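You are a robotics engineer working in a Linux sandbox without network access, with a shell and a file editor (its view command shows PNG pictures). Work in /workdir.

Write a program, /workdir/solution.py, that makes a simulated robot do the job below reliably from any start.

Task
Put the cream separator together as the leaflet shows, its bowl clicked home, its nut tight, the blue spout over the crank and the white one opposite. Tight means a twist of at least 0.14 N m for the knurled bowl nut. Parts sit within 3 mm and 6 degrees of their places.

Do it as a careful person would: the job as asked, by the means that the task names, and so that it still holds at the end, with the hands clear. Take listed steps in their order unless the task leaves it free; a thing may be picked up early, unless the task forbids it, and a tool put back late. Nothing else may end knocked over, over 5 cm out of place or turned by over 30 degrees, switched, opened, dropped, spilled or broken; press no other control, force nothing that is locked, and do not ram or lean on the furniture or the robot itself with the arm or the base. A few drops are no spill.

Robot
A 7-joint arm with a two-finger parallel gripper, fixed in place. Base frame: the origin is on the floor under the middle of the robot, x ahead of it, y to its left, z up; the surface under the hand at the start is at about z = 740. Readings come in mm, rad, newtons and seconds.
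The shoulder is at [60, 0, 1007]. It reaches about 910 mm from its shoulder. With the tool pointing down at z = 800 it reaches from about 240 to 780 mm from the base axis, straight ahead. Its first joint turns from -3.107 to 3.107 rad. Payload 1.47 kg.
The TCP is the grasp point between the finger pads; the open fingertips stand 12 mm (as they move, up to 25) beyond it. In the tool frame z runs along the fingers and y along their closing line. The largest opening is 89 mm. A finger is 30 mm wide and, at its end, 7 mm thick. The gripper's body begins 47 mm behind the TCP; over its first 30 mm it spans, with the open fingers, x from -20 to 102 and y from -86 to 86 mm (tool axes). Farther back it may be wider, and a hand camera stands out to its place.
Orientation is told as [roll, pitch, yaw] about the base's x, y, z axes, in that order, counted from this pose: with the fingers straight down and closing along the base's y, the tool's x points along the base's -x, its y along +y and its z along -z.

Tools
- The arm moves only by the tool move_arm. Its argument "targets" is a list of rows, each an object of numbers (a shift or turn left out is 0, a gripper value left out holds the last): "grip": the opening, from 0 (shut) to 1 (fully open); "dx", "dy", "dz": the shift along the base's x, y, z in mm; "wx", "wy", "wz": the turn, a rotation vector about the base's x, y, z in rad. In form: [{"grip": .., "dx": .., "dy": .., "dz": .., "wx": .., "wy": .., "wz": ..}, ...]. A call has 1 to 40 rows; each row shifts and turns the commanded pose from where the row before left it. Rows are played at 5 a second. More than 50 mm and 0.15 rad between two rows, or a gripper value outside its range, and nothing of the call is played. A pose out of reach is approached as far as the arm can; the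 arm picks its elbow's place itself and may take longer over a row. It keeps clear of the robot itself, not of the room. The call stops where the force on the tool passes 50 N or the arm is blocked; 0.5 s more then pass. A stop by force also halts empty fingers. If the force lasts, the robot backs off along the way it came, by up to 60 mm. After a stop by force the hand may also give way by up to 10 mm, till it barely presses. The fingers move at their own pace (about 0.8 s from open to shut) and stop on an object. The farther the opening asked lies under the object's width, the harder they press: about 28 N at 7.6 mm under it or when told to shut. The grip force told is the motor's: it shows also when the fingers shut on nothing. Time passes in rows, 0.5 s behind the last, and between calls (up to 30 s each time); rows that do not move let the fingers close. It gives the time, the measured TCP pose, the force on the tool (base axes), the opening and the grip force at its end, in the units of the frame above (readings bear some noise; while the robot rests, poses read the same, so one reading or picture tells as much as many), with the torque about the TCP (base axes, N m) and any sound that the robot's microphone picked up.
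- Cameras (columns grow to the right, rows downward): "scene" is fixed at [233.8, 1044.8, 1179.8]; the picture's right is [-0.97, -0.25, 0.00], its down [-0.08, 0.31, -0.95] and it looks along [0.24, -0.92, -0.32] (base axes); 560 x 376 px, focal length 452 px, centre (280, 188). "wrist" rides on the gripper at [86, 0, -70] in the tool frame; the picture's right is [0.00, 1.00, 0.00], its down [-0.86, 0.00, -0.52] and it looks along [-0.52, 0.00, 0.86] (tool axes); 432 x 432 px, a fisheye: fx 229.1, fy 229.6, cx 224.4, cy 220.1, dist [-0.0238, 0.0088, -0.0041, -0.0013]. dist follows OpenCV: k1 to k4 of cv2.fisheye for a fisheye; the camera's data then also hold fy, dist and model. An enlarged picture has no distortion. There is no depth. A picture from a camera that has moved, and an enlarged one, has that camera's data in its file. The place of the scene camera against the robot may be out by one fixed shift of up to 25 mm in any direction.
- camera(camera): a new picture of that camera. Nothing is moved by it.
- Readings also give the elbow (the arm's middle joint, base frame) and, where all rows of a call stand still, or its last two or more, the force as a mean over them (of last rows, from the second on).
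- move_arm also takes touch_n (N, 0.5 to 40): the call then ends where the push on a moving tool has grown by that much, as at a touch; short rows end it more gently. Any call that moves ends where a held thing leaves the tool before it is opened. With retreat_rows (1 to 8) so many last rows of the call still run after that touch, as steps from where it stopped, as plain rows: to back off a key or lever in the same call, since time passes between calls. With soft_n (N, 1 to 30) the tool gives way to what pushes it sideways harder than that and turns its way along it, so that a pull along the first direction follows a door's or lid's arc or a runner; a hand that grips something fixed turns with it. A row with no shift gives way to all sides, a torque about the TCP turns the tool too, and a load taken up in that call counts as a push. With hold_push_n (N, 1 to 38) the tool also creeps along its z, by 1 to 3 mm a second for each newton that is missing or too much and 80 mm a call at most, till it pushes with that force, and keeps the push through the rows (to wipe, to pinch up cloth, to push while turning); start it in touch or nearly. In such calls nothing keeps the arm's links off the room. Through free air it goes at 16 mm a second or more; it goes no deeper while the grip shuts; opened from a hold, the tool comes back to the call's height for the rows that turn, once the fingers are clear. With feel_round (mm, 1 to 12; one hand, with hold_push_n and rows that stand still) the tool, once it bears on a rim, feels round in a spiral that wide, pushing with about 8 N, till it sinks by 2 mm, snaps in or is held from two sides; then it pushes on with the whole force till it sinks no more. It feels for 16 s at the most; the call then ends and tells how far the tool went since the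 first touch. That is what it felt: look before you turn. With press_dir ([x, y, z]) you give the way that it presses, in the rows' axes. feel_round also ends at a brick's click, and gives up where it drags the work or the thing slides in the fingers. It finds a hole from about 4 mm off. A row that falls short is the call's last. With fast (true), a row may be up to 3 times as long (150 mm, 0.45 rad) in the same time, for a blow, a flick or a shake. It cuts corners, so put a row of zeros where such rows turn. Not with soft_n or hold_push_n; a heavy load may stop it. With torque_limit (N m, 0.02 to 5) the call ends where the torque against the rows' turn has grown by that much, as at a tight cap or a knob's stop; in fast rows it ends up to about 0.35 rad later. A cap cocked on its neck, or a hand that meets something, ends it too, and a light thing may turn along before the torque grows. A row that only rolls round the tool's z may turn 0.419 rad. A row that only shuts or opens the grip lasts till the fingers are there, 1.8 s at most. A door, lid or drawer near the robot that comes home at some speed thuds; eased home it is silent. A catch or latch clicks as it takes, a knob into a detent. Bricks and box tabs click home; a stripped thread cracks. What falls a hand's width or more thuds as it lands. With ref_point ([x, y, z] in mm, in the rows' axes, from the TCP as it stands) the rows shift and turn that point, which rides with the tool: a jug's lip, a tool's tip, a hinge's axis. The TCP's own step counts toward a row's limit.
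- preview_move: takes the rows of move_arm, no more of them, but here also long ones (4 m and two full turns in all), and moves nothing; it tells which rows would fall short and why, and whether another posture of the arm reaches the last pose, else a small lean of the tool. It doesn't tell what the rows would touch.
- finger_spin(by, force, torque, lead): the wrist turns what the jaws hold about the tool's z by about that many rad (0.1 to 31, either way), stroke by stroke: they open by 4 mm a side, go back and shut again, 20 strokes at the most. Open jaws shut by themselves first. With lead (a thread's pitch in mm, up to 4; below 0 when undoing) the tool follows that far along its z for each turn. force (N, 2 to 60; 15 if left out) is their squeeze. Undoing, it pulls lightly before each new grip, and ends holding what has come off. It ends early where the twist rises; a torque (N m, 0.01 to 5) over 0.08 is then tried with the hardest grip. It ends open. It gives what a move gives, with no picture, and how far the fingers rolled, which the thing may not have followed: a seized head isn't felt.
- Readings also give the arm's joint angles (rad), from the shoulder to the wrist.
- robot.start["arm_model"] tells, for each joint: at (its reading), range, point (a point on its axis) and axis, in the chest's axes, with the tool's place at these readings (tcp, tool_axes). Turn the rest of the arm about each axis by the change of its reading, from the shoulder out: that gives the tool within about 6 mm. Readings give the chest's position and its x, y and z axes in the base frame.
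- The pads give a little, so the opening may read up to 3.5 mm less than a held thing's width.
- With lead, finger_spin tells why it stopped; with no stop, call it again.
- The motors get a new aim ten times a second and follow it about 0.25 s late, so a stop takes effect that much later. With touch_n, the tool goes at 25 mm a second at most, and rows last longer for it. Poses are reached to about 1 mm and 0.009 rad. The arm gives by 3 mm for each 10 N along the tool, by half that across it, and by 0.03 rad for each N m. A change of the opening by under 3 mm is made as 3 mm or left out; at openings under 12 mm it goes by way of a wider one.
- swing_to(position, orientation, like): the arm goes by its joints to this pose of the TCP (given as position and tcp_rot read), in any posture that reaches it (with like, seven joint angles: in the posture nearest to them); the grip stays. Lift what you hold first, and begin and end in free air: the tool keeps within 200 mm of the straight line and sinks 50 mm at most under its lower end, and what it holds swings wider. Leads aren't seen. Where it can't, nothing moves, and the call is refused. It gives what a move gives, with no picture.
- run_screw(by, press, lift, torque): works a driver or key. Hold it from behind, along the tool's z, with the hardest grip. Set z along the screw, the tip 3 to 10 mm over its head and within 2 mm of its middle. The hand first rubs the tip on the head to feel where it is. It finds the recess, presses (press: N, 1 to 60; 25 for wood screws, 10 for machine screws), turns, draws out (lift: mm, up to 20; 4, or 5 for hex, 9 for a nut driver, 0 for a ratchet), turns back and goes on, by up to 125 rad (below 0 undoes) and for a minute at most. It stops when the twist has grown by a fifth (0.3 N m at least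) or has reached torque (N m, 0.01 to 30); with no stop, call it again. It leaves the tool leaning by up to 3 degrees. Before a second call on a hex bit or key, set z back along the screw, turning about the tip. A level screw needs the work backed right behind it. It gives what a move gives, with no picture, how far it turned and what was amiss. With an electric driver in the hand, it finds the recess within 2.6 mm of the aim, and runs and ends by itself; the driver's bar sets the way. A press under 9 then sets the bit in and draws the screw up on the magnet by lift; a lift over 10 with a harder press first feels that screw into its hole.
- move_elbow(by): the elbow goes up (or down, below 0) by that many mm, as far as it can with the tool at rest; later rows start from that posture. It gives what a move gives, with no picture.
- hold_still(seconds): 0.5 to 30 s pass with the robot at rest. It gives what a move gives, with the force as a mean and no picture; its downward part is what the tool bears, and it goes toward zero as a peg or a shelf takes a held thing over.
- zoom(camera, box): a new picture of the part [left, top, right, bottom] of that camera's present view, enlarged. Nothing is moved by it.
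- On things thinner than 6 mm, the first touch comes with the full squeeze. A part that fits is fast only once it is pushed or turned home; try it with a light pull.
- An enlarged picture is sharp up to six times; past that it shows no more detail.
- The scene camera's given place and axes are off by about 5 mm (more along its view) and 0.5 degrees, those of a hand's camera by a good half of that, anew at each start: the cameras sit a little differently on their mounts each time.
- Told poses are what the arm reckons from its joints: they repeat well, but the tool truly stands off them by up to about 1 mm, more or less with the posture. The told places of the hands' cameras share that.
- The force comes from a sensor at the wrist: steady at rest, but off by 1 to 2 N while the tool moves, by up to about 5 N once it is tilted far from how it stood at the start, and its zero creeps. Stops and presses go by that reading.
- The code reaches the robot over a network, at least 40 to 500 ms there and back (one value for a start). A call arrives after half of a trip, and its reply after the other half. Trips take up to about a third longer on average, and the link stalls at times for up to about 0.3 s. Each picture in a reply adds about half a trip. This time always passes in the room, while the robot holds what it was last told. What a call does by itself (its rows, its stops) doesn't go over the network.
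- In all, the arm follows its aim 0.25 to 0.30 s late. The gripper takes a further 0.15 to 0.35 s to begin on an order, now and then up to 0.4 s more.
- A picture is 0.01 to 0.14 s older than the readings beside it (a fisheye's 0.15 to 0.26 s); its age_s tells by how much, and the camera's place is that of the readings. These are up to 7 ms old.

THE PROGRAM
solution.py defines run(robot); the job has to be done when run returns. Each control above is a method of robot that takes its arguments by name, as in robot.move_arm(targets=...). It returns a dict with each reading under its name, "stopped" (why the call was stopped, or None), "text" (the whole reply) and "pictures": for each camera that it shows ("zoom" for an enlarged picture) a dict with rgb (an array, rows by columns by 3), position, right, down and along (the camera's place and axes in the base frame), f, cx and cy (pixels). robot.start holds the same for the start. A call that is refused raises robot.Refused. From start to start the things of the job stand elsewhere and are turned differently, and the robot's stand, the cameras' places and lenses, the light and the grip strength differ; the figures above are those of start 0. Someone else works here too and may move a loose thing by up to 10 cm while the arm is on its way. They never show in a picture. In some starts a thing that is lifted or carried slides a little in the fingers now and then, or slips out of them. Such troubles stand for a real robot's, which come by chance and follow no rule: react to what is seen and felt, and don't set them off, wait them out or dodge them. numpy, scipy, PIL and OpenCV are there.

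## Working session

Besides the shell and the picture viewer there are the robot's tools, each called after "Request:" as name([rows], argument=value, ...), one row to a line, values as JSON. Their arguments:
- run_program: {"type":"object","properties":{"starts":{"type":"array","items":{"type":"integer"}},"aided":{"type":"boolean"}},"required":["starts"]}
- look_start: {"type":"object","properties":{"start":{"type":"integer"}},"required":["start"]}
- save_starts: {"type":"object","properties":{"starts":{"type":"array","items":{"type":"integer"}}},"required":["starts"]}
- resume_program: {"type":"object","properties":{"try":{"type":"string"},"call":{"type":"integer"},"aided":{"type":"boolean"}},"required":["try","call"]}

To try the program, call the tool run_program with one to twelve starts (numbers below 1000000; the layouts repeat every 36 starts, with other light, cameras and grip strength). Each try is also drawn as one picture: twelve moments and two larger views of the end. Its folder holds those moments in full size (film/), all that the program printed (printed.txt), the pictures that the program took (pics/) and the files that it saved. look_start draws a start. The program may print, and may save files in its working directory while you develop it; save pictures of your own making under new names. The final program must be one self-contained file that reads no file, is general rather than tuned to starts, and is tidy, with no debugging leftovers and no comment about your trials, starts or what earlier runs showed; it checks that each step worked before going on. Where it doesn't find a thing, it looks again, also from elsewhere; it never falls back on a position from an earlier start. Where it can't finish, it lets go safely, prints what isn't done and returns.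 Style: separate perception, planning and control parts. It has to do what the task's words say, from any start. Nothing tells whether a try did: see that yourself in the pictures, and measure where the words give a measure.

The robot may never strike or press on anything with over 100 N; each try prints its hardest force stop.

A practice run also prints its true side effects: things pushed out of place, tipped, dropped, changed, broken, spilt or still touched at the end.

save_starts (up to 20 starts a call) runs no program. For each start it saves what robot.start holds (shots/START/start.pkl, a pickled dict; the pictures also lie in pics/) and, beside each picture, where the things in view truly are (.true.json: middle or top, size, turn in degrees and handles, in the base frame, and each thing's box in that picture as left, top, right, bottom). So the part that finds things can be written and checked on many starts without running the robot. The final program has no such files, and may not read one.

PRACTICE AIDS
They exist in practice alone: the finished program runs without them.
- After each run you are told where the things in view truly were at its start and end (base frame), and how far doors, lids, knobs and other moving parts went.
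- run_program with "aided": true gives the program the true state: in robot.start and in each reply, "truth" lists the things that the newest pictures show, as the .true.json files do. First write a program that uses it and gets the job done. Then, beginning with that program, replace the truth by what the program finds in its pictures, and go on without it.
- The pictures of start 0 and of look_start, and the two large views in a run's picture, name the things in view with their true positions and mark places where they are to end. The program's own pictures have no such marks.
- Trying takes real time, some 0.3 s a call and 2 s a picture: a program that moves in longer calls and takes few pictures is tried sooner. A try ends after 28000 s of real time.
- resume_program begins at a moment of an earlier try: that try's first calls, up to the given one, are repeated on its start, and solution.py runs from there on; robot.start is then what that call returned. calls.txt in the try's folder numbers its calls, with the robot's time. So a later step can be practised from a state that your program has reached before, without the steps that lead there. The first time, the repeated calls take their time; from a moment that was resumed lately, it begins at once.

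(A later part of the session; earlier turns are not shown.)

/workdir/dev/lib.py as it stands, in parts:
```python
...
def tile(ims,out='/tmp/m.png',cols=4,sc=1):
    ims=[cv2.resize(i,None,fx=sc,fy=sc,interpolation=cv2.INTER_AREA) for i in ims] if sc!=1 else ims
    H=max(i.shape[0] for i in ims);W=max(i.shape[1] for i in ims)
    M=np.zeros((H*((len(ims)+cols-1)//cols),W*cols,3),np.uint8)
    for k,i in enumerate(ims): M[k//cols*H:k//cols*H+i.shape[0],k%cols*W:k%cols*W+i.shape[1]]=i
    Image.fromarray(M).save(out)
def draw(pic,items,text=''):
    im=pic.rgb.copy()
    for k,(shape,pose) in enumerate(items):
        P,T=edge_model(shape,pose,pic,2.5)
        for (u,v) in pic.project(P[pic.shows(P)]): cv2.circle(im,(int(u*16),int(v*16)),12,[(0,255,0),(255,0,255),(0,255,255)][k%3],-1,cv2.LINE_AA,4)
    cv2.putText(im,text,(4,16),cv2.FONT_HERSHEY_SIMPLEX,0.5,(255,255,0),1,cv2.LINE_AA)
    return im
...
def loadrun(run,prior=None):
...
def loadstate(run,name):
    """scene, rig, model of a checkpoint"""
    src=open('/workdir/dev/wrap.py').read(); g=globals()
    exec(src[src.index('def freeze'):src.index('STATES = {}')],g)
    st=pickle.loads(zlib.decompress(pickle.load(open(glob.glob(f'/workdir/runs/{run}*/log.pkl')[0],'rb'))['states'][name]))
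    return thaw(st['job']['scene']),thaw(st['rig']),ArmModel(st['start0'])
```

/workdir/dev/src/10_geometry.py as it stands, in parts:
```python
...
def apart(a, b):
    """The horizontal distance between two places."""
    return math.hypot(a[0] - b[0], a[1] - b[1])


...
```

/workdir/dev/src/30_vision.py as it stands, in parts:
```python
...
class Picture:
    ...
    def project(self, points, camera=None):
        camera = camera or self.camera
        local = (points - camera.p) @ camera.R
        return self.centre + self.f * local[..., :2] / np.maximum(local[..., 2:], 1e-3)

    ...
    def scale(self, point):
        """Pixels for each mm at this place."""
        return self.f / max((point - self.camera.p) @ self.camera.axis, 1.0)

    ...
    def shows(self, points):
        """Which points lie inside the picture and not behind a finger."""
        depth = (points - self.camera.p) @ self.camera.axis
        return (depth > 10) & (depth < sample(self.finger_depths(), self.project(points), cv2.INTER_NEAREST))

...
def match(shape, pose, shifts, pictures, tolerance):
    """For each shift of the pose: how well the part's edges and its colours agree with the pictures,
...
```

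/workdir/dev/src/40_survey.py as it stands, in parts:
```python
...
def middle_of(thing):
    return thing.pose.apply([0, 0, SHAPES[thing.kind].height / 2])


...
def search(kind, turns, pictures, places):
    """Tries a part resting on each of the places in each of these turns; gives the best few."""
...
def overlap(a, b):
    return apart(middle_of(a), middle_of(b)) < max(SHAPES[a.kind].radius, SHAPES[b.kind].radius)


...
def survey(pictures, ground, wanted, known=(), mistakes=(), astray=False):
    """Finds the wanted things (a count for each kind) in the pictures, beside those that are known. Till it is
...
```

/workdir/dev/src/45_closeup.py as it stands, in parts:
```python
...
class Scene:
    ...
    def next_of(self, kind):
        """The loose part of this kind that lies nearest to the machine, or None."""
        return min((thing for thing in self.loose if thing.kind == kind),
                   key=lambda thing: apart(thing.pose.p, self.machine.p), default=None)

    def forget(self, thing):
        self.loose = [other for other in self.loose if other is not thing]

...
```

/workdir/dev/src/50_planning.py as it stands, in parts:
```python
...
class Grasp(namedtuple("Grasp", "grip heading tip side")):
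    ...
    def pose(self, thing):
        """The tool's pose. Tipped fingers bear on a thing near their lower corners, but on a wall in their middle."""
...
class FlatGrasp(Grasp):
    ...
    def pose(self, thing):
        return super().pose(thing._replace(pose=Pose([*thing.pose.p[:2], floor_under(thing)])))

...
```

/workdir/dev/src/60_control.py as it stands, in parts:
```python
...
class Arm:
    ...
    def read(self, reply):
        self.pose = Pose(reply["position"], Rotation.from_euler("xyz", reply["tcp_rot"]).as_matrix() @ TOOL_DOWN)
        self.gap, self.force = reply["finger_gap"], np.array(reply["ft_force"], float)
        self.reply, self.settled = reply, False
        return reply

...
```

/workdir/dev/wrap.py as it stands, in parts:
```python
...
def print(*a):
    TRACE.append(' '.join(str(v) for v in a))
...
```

```bash
cd /workdir; cat dev/t_astray2.py dev/full.py dev/stress.py dev/build.py dev/wrap.py dev/lib.py
```

```text
"""redo all astray surveys of some runs; prints the best candidates"""
exec(open('/workdir/dev/lib.py').read())
import sys,re
_choose=choose; LAST=[]
def choose(c,w,k,least):
    LAST[:]=[t for t in c if not any(overlap(t,o) for o in k)]; return _choose(c,w,k,least)
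for arg in sys.argv[1:]:
    run,_,base=arg.partition('@'); rig,pics=loadrun(run); ck=None; cur=[]; kind=None; seenk=Counter()
    if base: brun,ck=base.split(':'); 
    src=brun if base else run
    for l in open(glob.glob(f'/workdir/runs/{run}*/trace.txt')[0]):
        if l.startswith('== checkpoint'): ck=l.split()[2]; src=run
        m=re.search(r'picture (\d+)$',l.strip())
        if m: cur.append(int(m[1]))
        elif l.startswith('! LOST'): kind=l[7:l.index('[')].strip(); cur=[]
        elif l[:4] in('SEE ','HELD','ON ','! OF','! SL','GRAS'): cur=[]
        elif l.startswith('SURVEY') and ck and kind and kind in l:
            seenk[kind]+=1
            if seenk[kind]>4: continue
            scene,_,_=loadstate(src,ck); scene.forget(scene.next_of(kind))
            if kind=='ring': scene.stand=None
            t0=time.time(); f=survey([pics[i] for i in cur],scene.ground,Counter([kind]),scene.loose+[scene.body]+scene.mounted,[],True)
            top=[]
            for t in sorted(LAST,key=lambda t:-t.score):
                if all(apart(middle_of(t),middle_of(o))>25 for o in top) and len(top)<3: top.append(t)
            print(run,len(cur),'pics %.0fs'%(time.time()-t0),'WAS',l[l.rindex(kind+' ['):].strip()[:45] if kind+' [' in l else '-','NOW','; '.join('%s t%.0f %.2f'%((t.pose.p-[0,0,740]).astype(int),t.pose.tilt*57.3,t.score) for t in top),flush=True)
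def experiment(job): full(job)
def experiment(job):
    rng = np.random.default_rng(int(job.arm.pose.p[0] * 10) + 1)
    FAULT['plan'] = lambda kind: rng.uniform(15, 330) if rng.random() < 0.4 else None
    full(job)
"""build.py final | build.py dev exp.py [run checkpoint]"""
import sys,glob,pickle,base64,zlib
src=''.join(open(f).read() for f in sorted(glob.glob('/workdir/dev/src/*.py')))
if sys.argv[1]=='dev':
    res=None
    if len(sys.argv)>3:
        z=pickle.load(open(f'/workdir/runs/{sys.argv[3]}/log.pkl','rb'))['states'][sys.argv[4]]
        res=base64.b64encode(z).decode(); print('resume at call',pickle.loads(zlib.decompress(z))['n'])
    src+=open('/workdir/dev/wrap.py').read()+f'\nRESUME={res!r}\n'+open(sys.argv[2]).read()
compile(src,'solution.py','exec')
open('/workdir/solution.py','w').write(src)


# ---------------------------------------------------------------- dev wrapper
import pickle, base64, zlib, traceback
np.set_printoptions(precision=2, suppress=True, linewidth=200)
LOG = []
TRACE = []
_print = print
def print(*a):
    TRACE.append(' '.join(str(v) for v in a))
TAG = ['']
FAULT = dict(job=None, left=None, plan=lambda kind: None)
_shut_on = Handler.shut_on
def _shut(self, thing):
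    _shut_on(self, thing); FAULT['left'] = FAULT['plan'](thing.kind) if apart(thing.pose.p, self.scene.machine.p) > 30 else None
Handler.shut_on = _shut
class Traced:
    def __init__(s, robot, n0=0):
        s._r = robot; s.start = robot.start; s.Refused = robot.Refused; s.n = n0
    def __getattr__(s, name):
        f = getattr(s._r, name)
        def call(**kw):
            s.n += 1
            fire = False
            if name == 'move_arm' and FAULT['job'] and FAULT['job'].hand and FAULT['job'].hand.held and FAULT['left'] is not None:
                rows = kw['targets']
                for k, row in enumerate(rows):
                    FAULT['left'] -= np.linalg.norm([row.get(c, 0) for c in ('dx', 'dy', 'dz')])
                    if FAULT['left'] < 0:
                        g = (FAULT['job'].arm.gap + 9) / 88.8
                        kw = dict(targets=rows[:k] + [dict(r_, grip=g) for r_ in rows[k:k + 2]] + [dict(dz=0.0)] * 2); fire = True; FAULT['left'] = None
                        break
            r = f(**kw)
            if fire:
                s.n += 1; r = dict(f(targets=[dict(grip=0.0), dict(dz=0.0)]), stopped='the held thing left the tool')
                print('! INJECTED', FAULT['job'].hand.held.kind, r['position'])
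            if name in ('zoom', 'camera'):
                return r
            if 'position' in r:
                o = {k: (np.round(v, 2).tolist() if not isinstance(v, bool) else v) for k, v in kw.items() if k not in ('targets', 'like', 'position', 'orientation')}
                if 'targets' in kw:
                    d = np.sum([[t.get(k, 0) for k in ('dx', 'dy', 'dz')] for t in kw['targets']], 0); o['d'] = np.round(d, 1).tolist()
                    if 'grip' in kw['targets'][0]: o['g'] = round(kw['targets'][0]['grip'] * 88.8, 1)
                extra = [l for l in r['text'].split('\n') if not any(l.startswith(k) for k in ('time', 'position', 'tcp_rot', 'ft_force', 'torque:', 'finger_gap', 'grasp_force', 'joint', 'elbow', 'chest'))]
                if 'leant' in r['text']: print('! LEANT call', s.n)
                print(' #%d' % s.n, name[:5], o, 't%.0f' % r['time'], r['position'], 'F', r['ft_force'], 'T', r['torque'], 'gap', r['finger_gap'], r['grasp_force'], ' | '.join(extra).replace("the force on the tool changed by as much as was asked; the commanded pose now lies on the row's line, as far along as the tool got", 'TOUCH')[:400])
            return r
        return call
_zoom = Eye.zoom
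def _logged(self, middle, half):
    p = _zoom(self, middle, half)
    LOG.append(dict(n=self.robot.n, tag=TAG[0], jpg=cv2.imencode('.jpg', p.rgb, [cv2.IMWRITE_JPEG_QUALITY, 97, cv2.IMWRITE_JPEG_SAMPLING_FACTOR, cv2.IMWRITE_JPEG_SAMPLING_FACTOR_444])[1], f=p.f, centre=p.centre, told=(p.told.p, p.told.R), tool=(self.arm.pose.p, self.arm.pose.R), gap=p.gap))
    p.entry = LOG[-1]
    print(' #%d picture %d' % (self.robot.n, len(LOG) - 1))
    return p
Eye.zoom = _logged
def desc(p): return '%s tilt %.1f yaw %.1f' % (p.p, math.degrees(p.tilt), math.degrees(bearing(p.R[:, 0])))
def _note(pics, kind, pose, share, was):
    for p in pics:
        if hasattr(p, 'entry'): p.entry['items'] = [(('M' if kind in MARKED else 'S', kind), pose.p, pose.R, share, was.p, was.R)]
_locate, _lheld, _lmach, _lring, _rib, _survey, _plan_grasp, _calibrate = locate, locate_held, locate_on_machine, locate_tipped_ring, rib_bearing, survey, plan_grasp, calibrate
def locate(thing, pictures):
    r = _locate(thing, pictures); _note(pictures, r.kind, r.pose, r.score, thing.pose)
    print('SEE', r.kind, desc(r.pose), 'moved', r.pose.p - thing.pose.p, 'share %.2f' % r.score); return r
def locate_tipped_ring(thing, pictures):
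    r = _lring(thing, pictures); _note(pictures, r.kind, r.pose, r.score, thing.pose)
    print('TIPPED', desc(r.pose), 'moved', r.pose.p - thing.pose.p, 'share %.2f' % r.score); return r
def locate_held(held, picture):
    r = _lheld(held, picture); _note([picture], r.kind, picture.tool @ r.pose, r.score, picture.tool @ held.pose)
    d, w = r.pose.p - held.pose.p, turn_vector(r.pose.R @ held.pose.R.T) * 57.3
    print('! SLID' if (np.linalg.norm(d) > 2.5 or np.linalg.norm(w) > 3) else 'HELD', r.kind, 'd', d, 'w', w, 'share %.2f' % r.score, 'world', desc(picture.tool @ r.pose)); return r
def locate_on_machine(kind, seat, pictures):
    r = _lmach(kind, seat, pictures); _note(pictures, kind, r.pose, r.score, seat)
    print('ON' if is_home(r, seat) and is_clear(r) else '! OFF', kind, desc(seat.inverse() @ r.pose), 'share %.2f' % r.score); return r
def rib_bearing(ring, picture):
    r = _rib(ring, picture); print('RIB %.0f' % math.degrees(r)); return r
def survey(pictures, ground, wanted, *a):
    r = _survey(pictures, ground, wanted, *a)
    print('SURVEY', dict(wanted), '->', '; '.join('%s %s t%.0f %.2f' % (t.kind, np.round(t.pose.p - [0, 0, 740]).astype(int), math.degrees(t.pose.tilt), t.score) for t in r)); return r
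def plan_grasp(model, thing, *a):
    r = _plan_grasp(model, thing, *a); print('GRASP', thing.kind, r and '%s heading %.2f (out %.2f) tip %.2f side %d' % (type(r).__name__, r.heading, model.outward(thing.pose.p), r.tip, r.side)); return r
def calibrate(rig, *a):
    r = _calibrate(rig, *a); print('CALIBRATED', r[0].p, '%.2f' % r[1], rig.seat.p, turn_vector(rig.seat.R) * 1000); return r
_recover = Job.recover
def _rec(self, kind, seat, lost):
    print('! LOST', kind, lost.place, [f.name for f in traceback.extract_tb(lost.__traceback__)][1:], 'call', self.arm.robot.n); return _recover(self, kind, seat, lost)
Job.recover = _rec
def full(job, stop=None):
    if job.scene is None:
        job.get_ready(); checkpoint(job, 'ready')
        if job.scene.missing(): print('! missing', dict(job.scene.missing()))
    for k, kind in list(enumerate(ORDER))[len(job.scene.mounted):stop]:
        TAG[0] = kind; print('=====', k, kind); job.mount(kind); checkpoint(job, str(k))
    if stop is None: job.stand_clear()
    print('! done')
def freeze(o):
    if isinstance(o, Pose): return ('Pose', o.p, o.R)
    if isinstance(o, Thing): return ('Thing', [freeze(v) for v in o])
    if isinstance(o, (Block, Ground, Rig, Scene)): return ('Obj', type(o).__name__, {k: freeze(v) for k, v in o.__dict__.items() if k != 'places'})
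    if o is STAND: return ('STAND',)
    if isinstance(o, list): return ('list', [freeze(v) for v in o])
    if isinstance(o, tuple): return ('tuple', [freeze(v) for v in o])
    return ('raw', o)
def thaw(t):
    if t[0] == 'Pose': return Pose(t[1], t[2])
    if t[0] == 'Thing': return Thing(*[thaw(v) for v in t[1]])
    if t[0] == 'Obj':
        o = object.__new__(globals()[t[1]]); o.__dict__.update({k: thaw(v) for k, v in t[2].items()})
        if t[1] == 'Scene':
            o.__dict__.setdefault('mistakes', []); o.ground.__dict__.setdefault('edge', o.machine.p[0] - 250)
            if 'pegs' not in o.__dict__:
                board, at = o.ground.rack = o.rack
                o.pegs = [Pose([*v.pose.p[:2], TABLE_Z]) for v in o.loose if v.kind in ('disc', 'top disc', 'plug') and abs(v.pose.p[2] - TABLE_Z - REST_HEIGHT[v.kind]) < 3]
                o.stand = o.stand and o.stand[1]
        if t[1] == 'Ground':
            o.__dict__.setdefault('inland', np.full((500, 290), 99, np.float32)); o.__dict__.setdefault('rack', None)
            x, y = np.meshgrid(*(o.CORNER[k] + o.STEP * np.arange(n) for k, n in enumerate((290, 500)))); o.places = np.dstack([x, y, np.full(x.shape, TABLE_Z)])
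        return o
    if t[0] == 'STAND': return STAND
    if t[0] == 'list': return [thaw(v) for v in t[1]]
    if t[0] == 'tuple': return tuple(thaw(v) for v in t[1])
    return t[1]
STATES = {}
def checkpoint(job, name):
    job.arm.read(job.arm.robot.hold_still(seconds=0.5))
    st = {k: freeze(v) for k, v in job.__dict__.items() if k not in ('arm', 'eye', 'model', 'hand')}
    STATES[name] = zlib.compress(pickle.dumps(dict(job=st, rig=freeze(job.eye.rig), aim=freeze(job.arm.aim), n=job.arm.robot.n, start0=START0)))
    print('== checkpoint', name, 'call', job.arm.robot.n)
def make_job(robot):
    global START0
    if RESUME is None:
        w = robot.start['pictures']['wrist']
        START0 = {'arm_model': robot.start['arm_model'], 'chest position': robot.start['chest position'], 'pictures': {'wrist': {**{k: w[k] for k in ('f', 'fy', 'cx', 'cy', 'dist')}, 'rgb': np.zeros((432, 432, 3), np.uint8)}}}
        return Job(Traced(robot))
    st = pickle.loads(zlib.decompress(base64.b64decode(RESUME))); START0 = st['start0']
    t = Traced(robot, st['n']); t.start = {**robot.start, **START0}
    job = Job(t)
    job.__dict__.update({k: thaw(v) for k, v in st['job'].items()}); job.eye.rig = thaw(st['rig']); job.arm.aim = thaw(st['aim'])
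    job.hand = Handler(job.arm, job.eye, job.scene)
    return job
def run(robot):
    job = FAULT['job'] = make_job(robot)
    try:
        experiment(job)
    except Exception:
        print(traceback.format_exc()); print('! FAILED', TAG[0], traceback.format_exc().strip().split('\n')[-1], 'call', job.arm.robot.n)
    open('trace.txt', 'w').write('\n'.join(TRACE) + '\n')
    _print('\n'.join(l[:200] for l in TRACE if l.startswith('!')))
    pickle.dump(dict(log=LOG, states=STATES, rig=freeze(job.eye.rig)), open('log.pkl', 'wb'))
import glob,pickle,json,time
for _f in sorted(glob.glob('/workdir/dev/src/[0-8]*.py')): exec(compile(open(_f).read(),_f,'exec'))
from PIL import Image
np.set_printoptions(precision=2,suppress=True,linewidth=200)
def tile(ims,out='/tmp/m.png',cols=4,sc=1):
    ims=[cv2.resize(i,None,fx=sc,fy=sc,interpolation=cv2.INTER_AREA) for i in ims] if sc!=1 else ims
    H=max(i.shape[0] for i in ims);W=max(i.shape[1] for i in ims)
    M=np.zeros((H*((len(ims)+cols-1)//cols),W*cols,3),np.uint8)
    for k,i in enumerate(ims): M[k//cols*H:k//cols*H+i.shape[0],k%cols*W:k%cols*W+i.shape[1]]=i
    Image.fromarray(M).save(out)
def draw(pic,items,text=''):
    im=pic.rgb.copy()
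    for k,(shape,pose) in enumerate(items):
        P,T=edge_model(shape,pose,pic,2.5)
        for (u,v) in pic.project(P[pic.shows(P)]): cv2.circle(im,(int(u*16),int(v*16)),12,[(0,255,0),(255,0,255),(0,255,255)][k%3],-1,cv2.LINE_AA,4)
    cv2.putText(im,text,(4,16),cv2.FONT_HERSHEY_SIMPLEX,0.5,(255,255,0),1,cv2.LINE_AA)
    return im
def loadlog(run,tag=None):
    log=pickle.load(open(f'/workdir/runs/{run}/log.pkl','rb')); rig=Rig()
    pics=[Picture(l['pic'],rig,Pose(l['p'],l['R']),l['gap']) for l in log]
    for p,l in zip(pics,log): p.place(); p.tag=l['tag']
    return rig,pics
def truth(s):
    T={}
    for f in glob.glob(f'/workdir/shots/{s%36}/pics/*.true.json'):
        for t in json.load(open(f))['things']: T[(t['name'],tuple(t['centre']))]=t
    nm={'bowl ring':'ring','disc carrier':'carrier','separator disc':'disc','bowl hood':'hood','skim milk spout':'white spout','cream spout':'blue spout','float chamber':'chamber','milk float':'float','milk tank':'tank'}
    out=[]
    for t in T.values():
        c=np.array(t['centre']); n=nm.get(t['name'],t['name'])
        if 'spout' in n: c=c+34.5*level(math.radians(t['yaw']))*(1 if n[0]=='w' else -1)
        out.append((n,c,t))
    return out

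def loadrun(run,prior=None):
    D=pickle.load(open(glob.glob(f'/workdir/runs/{run}*/log.pkl')[0],'rb')); rig=Rig(); pics=[]
    for l in D['log']:
        R=l['told'][1]
        d=dict(rgb=cv2.imdecode(l['jpg'],1),f=l['f'],cx=l['centre'][0]+.5,cy=l['centre'][1]+.5,position=l['told'][0],right=R[:,0],down=R[:,1],along=R[:,2])
        p=Picture(d,rig,Pose(*l['tool']),l['gap']); p.tag=l['tag']; p.n=l['n']; p.items=l.get('items',[]); pics.append(p)
    r=D['rig'][2]; rig.seat=Pose(*r['seat'][1:]); rig.woods=[v[1] for v in r['woods'][1]]; rig.offset=r['offset'][1]
    for p in pics: p.place()
    return rig,pics
import zlib
def loadstate(run,name):
    """scene, rig, model of a checkpoint"""
    src=open('/workdir/dev/wrap.py').read(); g=globals()
    exec(src[src.index('def freeze'):src.index('STATES = {}')],g)
    st=pickle.loads(zlib.decompress(pickle.load(open(glob.glob(f'/workdir/runs/{run}*/log.pkl')[0],'rb'))['states'][name]))
    return thaw(st['job']['scene']),thaw(st['rig']),ArmModel(st['start0'])
```

```bash
cd /workdir; cp -r dev/src /tmp/src_bak_061; ls runs | tail -30; time python3 dev/t_astray2.py 060_start19@058_start19:1 2>&1 | tail
```

```text
051_start9
052_start0
052_start10
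052_start11
052_start2
052_start3
052_start9
053_start3
054_start0
055_start0
056_start0
056_start12
056_start13
056_start14
056_start15
056_start16
057_start16
058_start17
058_start18
058_start19
058_start37
058_start38
058_start39
058_start40
058_start41
058_start42
058_start43
059_start39
060_start19
061_start19
060_start19 2 pics 5s WAS carrier [ 446 -252   23] t103 0.38 NOW [432 248  26] t117 0.30; [ 456 -162   20] t99 0.22; [427 239  28] t116 0.19
060_start19 2 pics 4s WAS carrier [ 426 -375   24] t107 0.32 NOW [616 -32  25] t110 0.21; [ 615 -103   25] t111 0.16; [ 460 -172   24] t111 0.13
060_start19 2 pics 3s WAS carrier [ 457 -224   25] t107 0.33 NOW [ 504 -507   26] t110 0.24; [ 472 -123   25] t107 0.18; [ 520 -455   20] t102 0.18
060_start19 2 pics 4s WAS carrier [ 523 -265   25] t105 0.29 NOW [616 -52  26] t110 0.20; [ 477 -138   24] t110 0.18; [ 480 -160   21] t108 0.16
real	0m16.832s
user	0m16.647s
sys	0m0.132s
```

```bash
cd /workdir; grep -n "LOST\|SURVEY\|^SEE\|GRASP" runs/060_start19*/trace.txt | cut -c1-200 | head -60; grep -l "LOST" runs/*/trace.txt | tr '\n' ' '
```

```text
1:! LOST carrier [ 590.2   12.7 1025.2] [] call 116
15:SURVEY {'carrier': 1, 'plug': 1} -> plug [637 165  12] t0 0.47; carrier [ 446 -252   23] t103 0.38
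17:GRASP carrier None
18:! LOST carrier [ 446.32 -251.53  763.36] ['set_on', 'pick_up', 'hover_over', 'go_over'] call 127
23:SURVEY {'carrier': 1} -> carrier [ 426 -375   24] t107 0.32
24:GRASP carrier FallenGrasp heading -1.23 (out -0.80) tip 1.08 side 0
29:SEE carrier [ 426.29 -374.84  765.38] tilt 106.8 yaw 26.5 moved [0.54 0.48 1.03] share 0.41
30:! LOST carrier [ 425.75 -375.32  764.35] ['set_on', 'pick_up', 'hover_over', 'see'] call 135
37:SURVEY {'carrier': 1} -> carrier [ 457 -224   25] t107 0.33
38:GRASP carrier FallenGrasp heading -0.59 (out -0.51) tip 1.08 side 0
43:SEE carrier [ 453.25 -229.61  768.11] tilt 106.7 yaw 76.4 moved [-3.62 -5.32  3.03] share 0.41
44:! LOST carrier [ 456.88 -224.28  765.09] ['set_on', 'pick_up', 'hover_over', 'see'] call 145
51:SURVEY {'carrier': 1} -> carrier [ 523 -265   25] t105 0.29
52:GRASP carrier FallenGrasp heading 5.98 (out -0.52) tip 0.00 side 0
57:SEE carrier [ 515.97 -266.28  775.59] tilt 125.7 yaw 149.4 moved [-7.36 -0.82 10.91] share 0.35
58:! LOST carrier [ 523.33 -265.46  764.68] ['set_on', 'pick_up', 'hover_over', 'see'] call 155
65:SURVEY {'carrier': 1} -> carrier [ 404 -392   24] t107 0.30
66:GRASP carrier FallenGrasp heading -0.66 (out -0.85) tip 1.08 side 0
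71:SEE carrier [ 402.8  -388.98  764.35] tilt 107.9 yaw 74.3 moved [-1.69  2.71  0.27] share 0.38
72:! LOST carrier [ 404.5  -391.69  764.08] ['set_on', 'pick_up', 'hover_over', 'see'] call 165
79:SURVEY {'carrier': 1} -> carrier [ 502 -503   26] t110 0.41
80:GRASP carrier FallenGrasp heading -0.90 (out -0.85) tip 0.75 side 0
86:SEE carrier [ 501.91 -503.58  766.16] tilt 109.6 yaw 51.3 moved [-0.27 -0.44  0.66] share 0.00
87:! LOST carrier [ 502.18 -503.14  765.5 ] ['set_on', 'pick_up', 'hover_over', 'see'] call 176
95:SURVEY {'carrier': 1} -> carrier [ 692 -306   26] t111 0.27
96:GRASP carrier FallenGrasp heading -1.54 (out -0.45) tip 0.75 side 0
102:SEE carrier [ 693.57 -314.93  771.96] tilt 110.7 yaw 0.6 moved [ 1.88 -9.3   5.68] share 0.44
103:! LOST carrier [ 691.68 -305.64  766.28] ['set_on', 'pick_up', 'hover_over', 'see'] call 188
111:SURVEY {'carrier': 1} -> carrier [ 486 -293   21] t103 0.38
112:GRASP carrier None
113:! LOST carrier [ 485.91 -292.99  760.77] ['set_on', 'pick_up', 'hover_over', 'go_over'] call 195
118:SURVEY {'carrier': 1} -> carrier [ 469 -392   26] t109 0.26
119:GRASP carrier FallenGrasp heading -2.51 (out -0.76) tip 1.00 side 0
124:SEE carrier [ 470.59 -392.35  764.56] tilt 110.0 yaw -78.7 moved [ 1.55 -0.26 -1.31] share 0.39
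125:! LOST carrier [ 469.04 -392.09  765.87] ['set_on', 'pick_up', 'hover_over', 'see'] call 203
132:SURVEY {'carrier': 1} -> carrier [ 454 -274   21] t108 0.35
runs/036_start1/trace.txt runs/036_start2/trace.txt runs/040_start6/trace.txt runs/041_start8/trace.txt runs/041_start9/trace.txt runs/049_start7/trace.txt runs/050_start0/trace.txt runs/050_start2/trace.txt runs/050_start3/trace.txt runs/050_start9/trace.txt runs/052_start0/trace.txt runs/052_start10/trace.txt runs/052_start3/trace.txt runs/053_start3/trace.txt runs/055_start0/trace.txt runs/056_start0/trace.txt runs/056_start16/trace.txt runs/058_start19/trace.txt runs/058_start38/trace.txt runs/058_start39/trace.txt runs/058_start42/trace.txt runs/060_start19/trace.txt 
```

```bash
cd /workdir; for r in 052_start0 052_start10 052_start3 053_start3 055_start0 056_start0 056_start16 058_start19 058_start38 058_start39 058_start42; do echo == $r; grep -h "LOST\|^SURVEY" runs/$r/trace.txt | tail -n +3 | cut -c1-170 | head -6; done; cat dev/show.py
```

```text
== 052_start0
! LOST ring [384.1 224.  851.6] ['set_on', 'lay_ring', 'bring_over', 'travel', 'check_hold'] call 98
SURVEY {'ring': 1} -> ring [389 216   0] t0 0.49
! LOST ring [390.31 217.19 749.94] ['set_on', 'pick_up', 'reach_round'] call 116
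SURVEY {} -> 
! LOST ring [390.33 217.3  749.82] ['set_on', 'pick_up', 'reach_round'] call 130
SURVEY {} -> 
== 052_start10
! LOST nut [499.23 106.4  740.  ] ['set_on', 'pick_up', 'reach_round', 'see'] call 424
SURVEY {'nut': 1} -> nut [429  36   0] t0 0.48
== 052_start3
! LOST nut [774.89 179.79 740.  ] ['set_on', 'pick_up', 'reach_round', 'see'] call 390
SURVEY {'nut': 1, 'plug': 1} -> nut [814 131   0] t0 0.58; plug [673  49  12] t12 0.29
! LOST float [796.4  -10.37 740.  ] ['set_on', 'pick_up', 'reach_round'] call 522
SURVEY {} -> 
! LOST float [796.53 -10.42 740.  ] ['set_on', 'pick_up', 'reach_round'] call 542
SURVEY {} -> 
== 053_start3
== 055_start0
SURVEY {'ring': 1} -> ring [393 216   0] t0 0.51
! LOST ring [394.8  216.71 749.34] ['set_on', 'pick_up', '_shut', 'shut_on'] call 108
SURVEY {'ring': 1} -> ring [396 208   0] t0 0.52
! LOST ring [370.23 257.04 751.34] ['set_on', 'lay_ring', 'target_on'] call 139
SURVEY {'ring': 1} -> ring [370 255   0] t0 0.47
== 056_start0
! LOST carrier [694.64 445.86 740.  ] ['set_on', 'pick_up', 'reach_round', 'see'] call 121
SURVEY {'carrier': 1} -> carrier [661 371   0] t0 0.31
! LOST blue spout [530.07   0.55 906.  ] ['note_on_machine'] call 497
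== 056_start16
! LOST blue spout [ 438.74 -440.69  740.  ] ['set_on', 'pick_up', 'reach_round', 'see'] call 477
SURVEY {'blue spout': 1} -> blue spout [ 481 -350    0] t0 0.65
== 058_start19
! LOST carrier [ 590.    12.7 1025.2] ['set_on', 'lower_onto', 'bring_over', 'travel', 'check_hold'] call 132
SURVEY {'carrier': 1, 'plug': 1} -> plug [655 191  14] t18 0.45; carrier [ 446 -252   24] t105 0.37
== 058_start38
! LOST hood [407.15 375.21 740.  ] ['set_on', 'pick_up', 'reach_round', 'see'] call 367
SURVEY {'hood': 1} -> hood [478 358   0] t0 0.40
== 058_start39
! LOST base [478.01   0.67 740.  ] ['set_on', 'pick_up', 'reach_round'] call 44
SURVEY {} -> 
== 058_start42
! LOST white spout [ 428.09 -219.35  740.  ] ['set_on', 'pick_up', 'reach_round', 'see'] call 421
SURVEY {'white spout': 1} -> white spout [ 382 -193    0] t0 0.58
"""show.py run first last [cols] [scale]: pictures of a run with their last fit drawn"""
exec(open('/workdir/dev/lib.py').read())
import sys
rig,pics=loadrun(sys.argv[1])
idx=[int(v) for v in sys.argv[2].split(',')] if ',' in sys.argv[2] else range(*[int(v) for v in sys.argv[2].split(':')])
ims=[]
for i in idx:
    if i>=len(pics): break
    p=pics[i]; it=[((MARKED if n[0]=='M' else SHAPES)[n[1]],Pose(a,b)) for n,a,b,*_ in p.items]
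    ims.append(draw(p,it,'%d %s '%(i,p.tag)+' '.join('%s %.2f'%(t[0][1],t[3]) for t in p.items)))
tile(ims,'/tmp/m.png',int(sys.argv[3]) if len(sys.argv)>3 else 4,float(sys.argv[4]) if len(sys.argv)>4 else 1)
```

```bash
cd /workdir; cat > dev/t_astray3.py <<'EOF'
"""draw the best candidates of astray surveys"""
exec(open('/workdir/dev/lib.py').read())
import sys,re
_choose=choose; LAST=[]
def choose(c,w,k,least):
    LAST[:]=[t for t in c if not any(overlap(t,o) for o in k)]; return _choose(c,w,k,least)
ims=[]; OUT=[]
def crop(p,t,text):
    im=draw(p,[(SHAPES[t.kind],t.pose)]); u,v=p.project(middle_of(t)); s=p.scale(middle_of(t))*60
    M=np.array([[100/s,0,100-u*100/s],[0,100/s,100-v*100/s]]); im=cv2.warpAffine(im,M,(200,200))
    cv2.putText(im,text,(2,12),cv2.FONT_HERSHEY_SIMPLEX,0.4,(255,255,0),1,cv2.LINE_AA); return im
for arg in sys.argv[1:]:
    run,_,base=arg.partition('@'); rig,pics=loadrun(run); ck=None; cur=[]; kind=None; seenk=Counter()
    if base: brun,ck=base.split(':'); 
    src=brun if base else run
    for l in open(glob.glob(f'/workdir/runs/{run}*/trace.txt')[0]):
        if l.startswith('== checkpoint'): ck=l.split()[2]; src=run
        m=re.search(r'picture (\d+)$',l.strip())
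        if m: cur.append(int(m[1]))
        elif l.startswith('! LOST'): kind=l[7:l.index('[')].strip(); cur=[]
        elif l[:4] in('SEE ','HELD','ON ','! OF','! SL','GRAS'): cur=[]
        elif l.startswith('SURVEY') and ck and kind and kind in l:
            seenk[kind]+=1
            if seenk[kind]>6: continue
            scene,_,_=loadstate(src,ck); scene.forget(scene.next_of(kind))
            if kind=='ring': scene.stand=None
            P=[pics[i] for i in cur]
            f=survey(P,scene.ground,Counter([kind]),scene.loose+[scene.body]+scene.mounted,[],True)
            top=[]
            for t in sorted(LAST,key=lambda t:-t.score):
                if all(apart(middle_of(t),middle_of(o))>25 for o in top) and len(top)<2: top.append(t)
            for t in top:
                _,share=fit(STANDING[kind],t.pose,P,[1,1,1,.02,.02,0])
                e,c,n=match(STANDING[kind],t.pose,np.zeros((1,3)),P,1.0)
                print(run,len(cur),kind,(t.pose.p-[0,0,740]).astype(int),'t%.0f score %.2f share %.2f edge %.2f col %.2f n %.1f'%(t.pose.tilt*57.3,t.score,share,e[0],c[0],n[0]),flush=True)
                for p in [p for p in P if p.shows(middle_of(t)[None])[0]][:2]: ims.append(crop(p,t,'%s %.2f %.2f'%(kind,t.score,share)))
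tile(ims,'/tmp/m.png',8)
EOF
python3 dev/t_astray3.py 060_start19@058_start19:1 056_start0 050_start3 050_start2 050_start0
```

```text
060_start19 2 carrier [432 248  26] t117 score 0.30 share 0.87 edge 0.48 col 0.50 n 1.0
060_start19 2 carrier [ 456 -162   20] t99 score 0.22 share 0.49 edge 0.23 col 0.97 n 2.0
060_start19 2 carrier [616 -32  25] t110 score 0.21 share 0.76 edge 0.00 col 0.50 n 0.0
060_start19 2 carrier [ 615 -103   25] t111 score 0.16 share 0.37 edge 0.26 col 0.50 n 0.9
060_start19 2 carrier [ 504 -507   26] t110 score 0.24 share 0.54 edge 0.38 col 0.50 n 1.0
060_start19 2 carrier [ 472 -123   25] t107 score 0.18 share 0.40 edge 0.23 col 0.75 n 1.6
060_start19 2 carrier [616 -52  26] t110 score 0.20 share 0.55 edge 0.35 col 0.50 n 0.8
060_start19 2 carrier [ 477 -138   24] t110 score 0.18 share 0.42 edge 0.18 col 0.95 n 2.0
060_start19 2 carrier [ 523 -420   24] t108 score 0.17 share 0.39 edge 0.19 col 0.86 n 1.7
060_start19 2 carrier [616 -52  26] t110 score 0.16 share 0.55 edge 0.29 col 0.50 n 1.0
060_start19 2 carrier [ 469 -145   23] t107 score 0.22 share 0.43 edge 0.22 col 0.99 n 1.8
060_start19 2 carrier [ 629 -371   25] t113 score 0.17 share 0.63 edge 0.00 col 0.50 n 0.0
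056_start0 2 carrier [661 371   0] t0 score 0.30 share 0.78 edge 0.45 col 0.57 n 2.0
056_start0 2 carrier [566 748   0] t0 score 0.10 share 0.32 edge 0.11 col 0.87 n 0.7
050_start3 2 carrier [648 237  12] t0 score 0.22 share 0.66 edge 0.35 col 0.62 n 2.0
050_start3 2 carrier [869  20  28] t118 score 0.19 share 0.60 edge 0.00 col 0.50 n 0.0
050_start3 2 carrier [602 -13  26] t113 score 0.17 share 0.66 edge 0.27 col 0.50 n 0.5
050_start3 2 carrier [ 426 -113   25] t109 score 0.12 share 0.52 edge 0.20 col 0.50 n 0.7
050_start3 2 carrier [492 136  26] t114 score 0.27 share 0.95 edge 0.43 col 0.50 n 0.6
050_start3 2 carrier [451  86  24] t109 score 0.15 share 0.41 edge 0.24 col 0.50 n 0.8
050_start3 2 carrier [ 505 -101   25] t112 score 0.24 share 0.42 edge 0.25 col 1.00 n 1.0
050_start3 2 carrier [ 470 -130   26] t114 score 0.14 share 0.48 edge 0.27 col 0.50 n 0.8
050_start3 2 carrier [ 471 -112   22] t101 score 0.30 share 0.40 edge 0.30 col 1.00 n 1.0
050_start3 2 carrier [611   8  26] t111 score 0.18 share 0.42 edge 0.28 col 0.50 n 0.7
050_start3 2 carrier [499 135  24] t110 score 0.18 share 0.62 edge 0.29 col 0.50 n 0.9
050_start3 2 carrier [498  83  27] t115 score 0.13 share 0.57 edge 0.00 col 0.50 n 0.0
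050_start2 2 disc [602 361  25] t0 score 0.39 share 0.89 edge 0.56 col 0.58 n 2.0
050_start2 2 disc [333 277  25] t0 score 0.11 share 0.34 edge 0.14 col 0.67 n 0.6
050_start2 2 disc [604 365  24] t25 score 0.19 share 0.69 edge 0.36 col 0.35 n 2.0
050_start2 2 disc [515 668  11] t177 score 0.12 share 0.39 edge 0.17 col 0.67 n 0.6
050_start2 14 disc [603 364  26] t29 score 0.21 share 0.77 edge 0.40 col 0.36 n 4.0
050_start2 14 disc [ 838 -252   25] t0 score 0.14 share 0.65 edge 0.30 col 0.83 n 0.7
050_start2 25 disc [602 364  26] t34 score 0.25 share 0.77 edge 0.42 col 0.47 n 6.0
050_start2 25 disc [874 447  12] t174 score 0.12 share 0.42 edge 0.20 col 0.46 n 1.0
050_start2 2 top disc [764 186  11] t26 score 0.35 share 0.65 edge 0.40 col 0.85 n 2.0
050_start2 2 top disc [703 426  20] t14 score 0.07 share 0.53 edge 0.30 col 0.00 n 1.0
050_start2 2 top disc [763 183   9] t18 score 0.35 share 0.67 edge 0.40 col 0.83 n 2.0
050_start2 2 top disc [619 422  20] t14 score 0.08 share 0.58 edge 0.27 col 0.04 n 1.0
050_start2 2 top disc [805 220  22] t117 score 0.33 share 0.80 edge 0.41 col 0.74 n 2.0
050_start2 2 top disc [512 293  24] t112 score 0.10 share 0.71 edge 0.40 col 0.00 n 1.0
050_start2 2 top disc [467 512   0] t0 score 0.55 share 0.78 edge 0.56 col 0.98 n 2.0
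050_start2 2 top disc [579 219  12] t0 score 0.08 share 0.52 edge 0.31 col 0.00 n 0.9
050_start2 2 top disc [534 504   0] t0 score 0.53 share 0.78 edge 0.57 col 0.91 n 2.0
050_start2 2 top disc [580 219  12] t0 score 0.08 share 0.56 edge 0.33 col 0.00 n 0.8
050_start0 2 base [665  40   0] t0 score 0.37 share 0.78 edge 0.38 col 0.97 n 2.0
050_start0 2 base [ 801 -148    0] t0 score 0.07 share 0.45 edge 0.15 col 0.82 n 0.8
050_start0 2 disc [568 307  25] t0 score 0.40 share 0.88 edge 0.56 col 0.63 n 2.0
050_start0 2 disc [484 242  12] t0 score 0.07 share 0.51 edge 0.27 col 0.00 n 2.0
050_start0 2 disc [484 311  25] t0 score 0.40 share 0.92 edge 0.56 col 0.60 n 2.0
050_start0 2 disc [484 244  12] t0 score 0.07 share 0.51 edge 0.28 col 0.00 n 2.0
050_start0 2 nut [798 289   0] t0 score 0.50 share 0.88 edge 0.63 col 0.71 n 2.0
050_start0 2 nut [482 241   0] t0 score 0.13 share 0.68 edge 0.45 col 0.04 n 0.6
050_start0 2 white spout [526 -67  17] t15 score 0.04 share 0.42 edge 0.19 col 0.00 n 0.9
050_start0 2 white spout [ 574 -295    0] t0 score 0.02 share 0.24 edge 0.00 col 0.50 n 0.0
050_start0 14 white spout [ 810 -263    0] t0 score 0.08 share 0.43 edge 0.17 col 0.68 n 0.8
050_start0 14 white spout [810  47   0] t0 score 0.07 share 0.43 edge 0.17 col 0.62 n 1.0
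050_start0 25 white spout [849 468   0] t0 score 0.08 share 0.40 edge 0.17 col 0.69 n 0.9
050_start0 25 white spout [811  48   0] t0 score 0.06 share 0.40 edge 0.13 col 0.70 n 3.0
```

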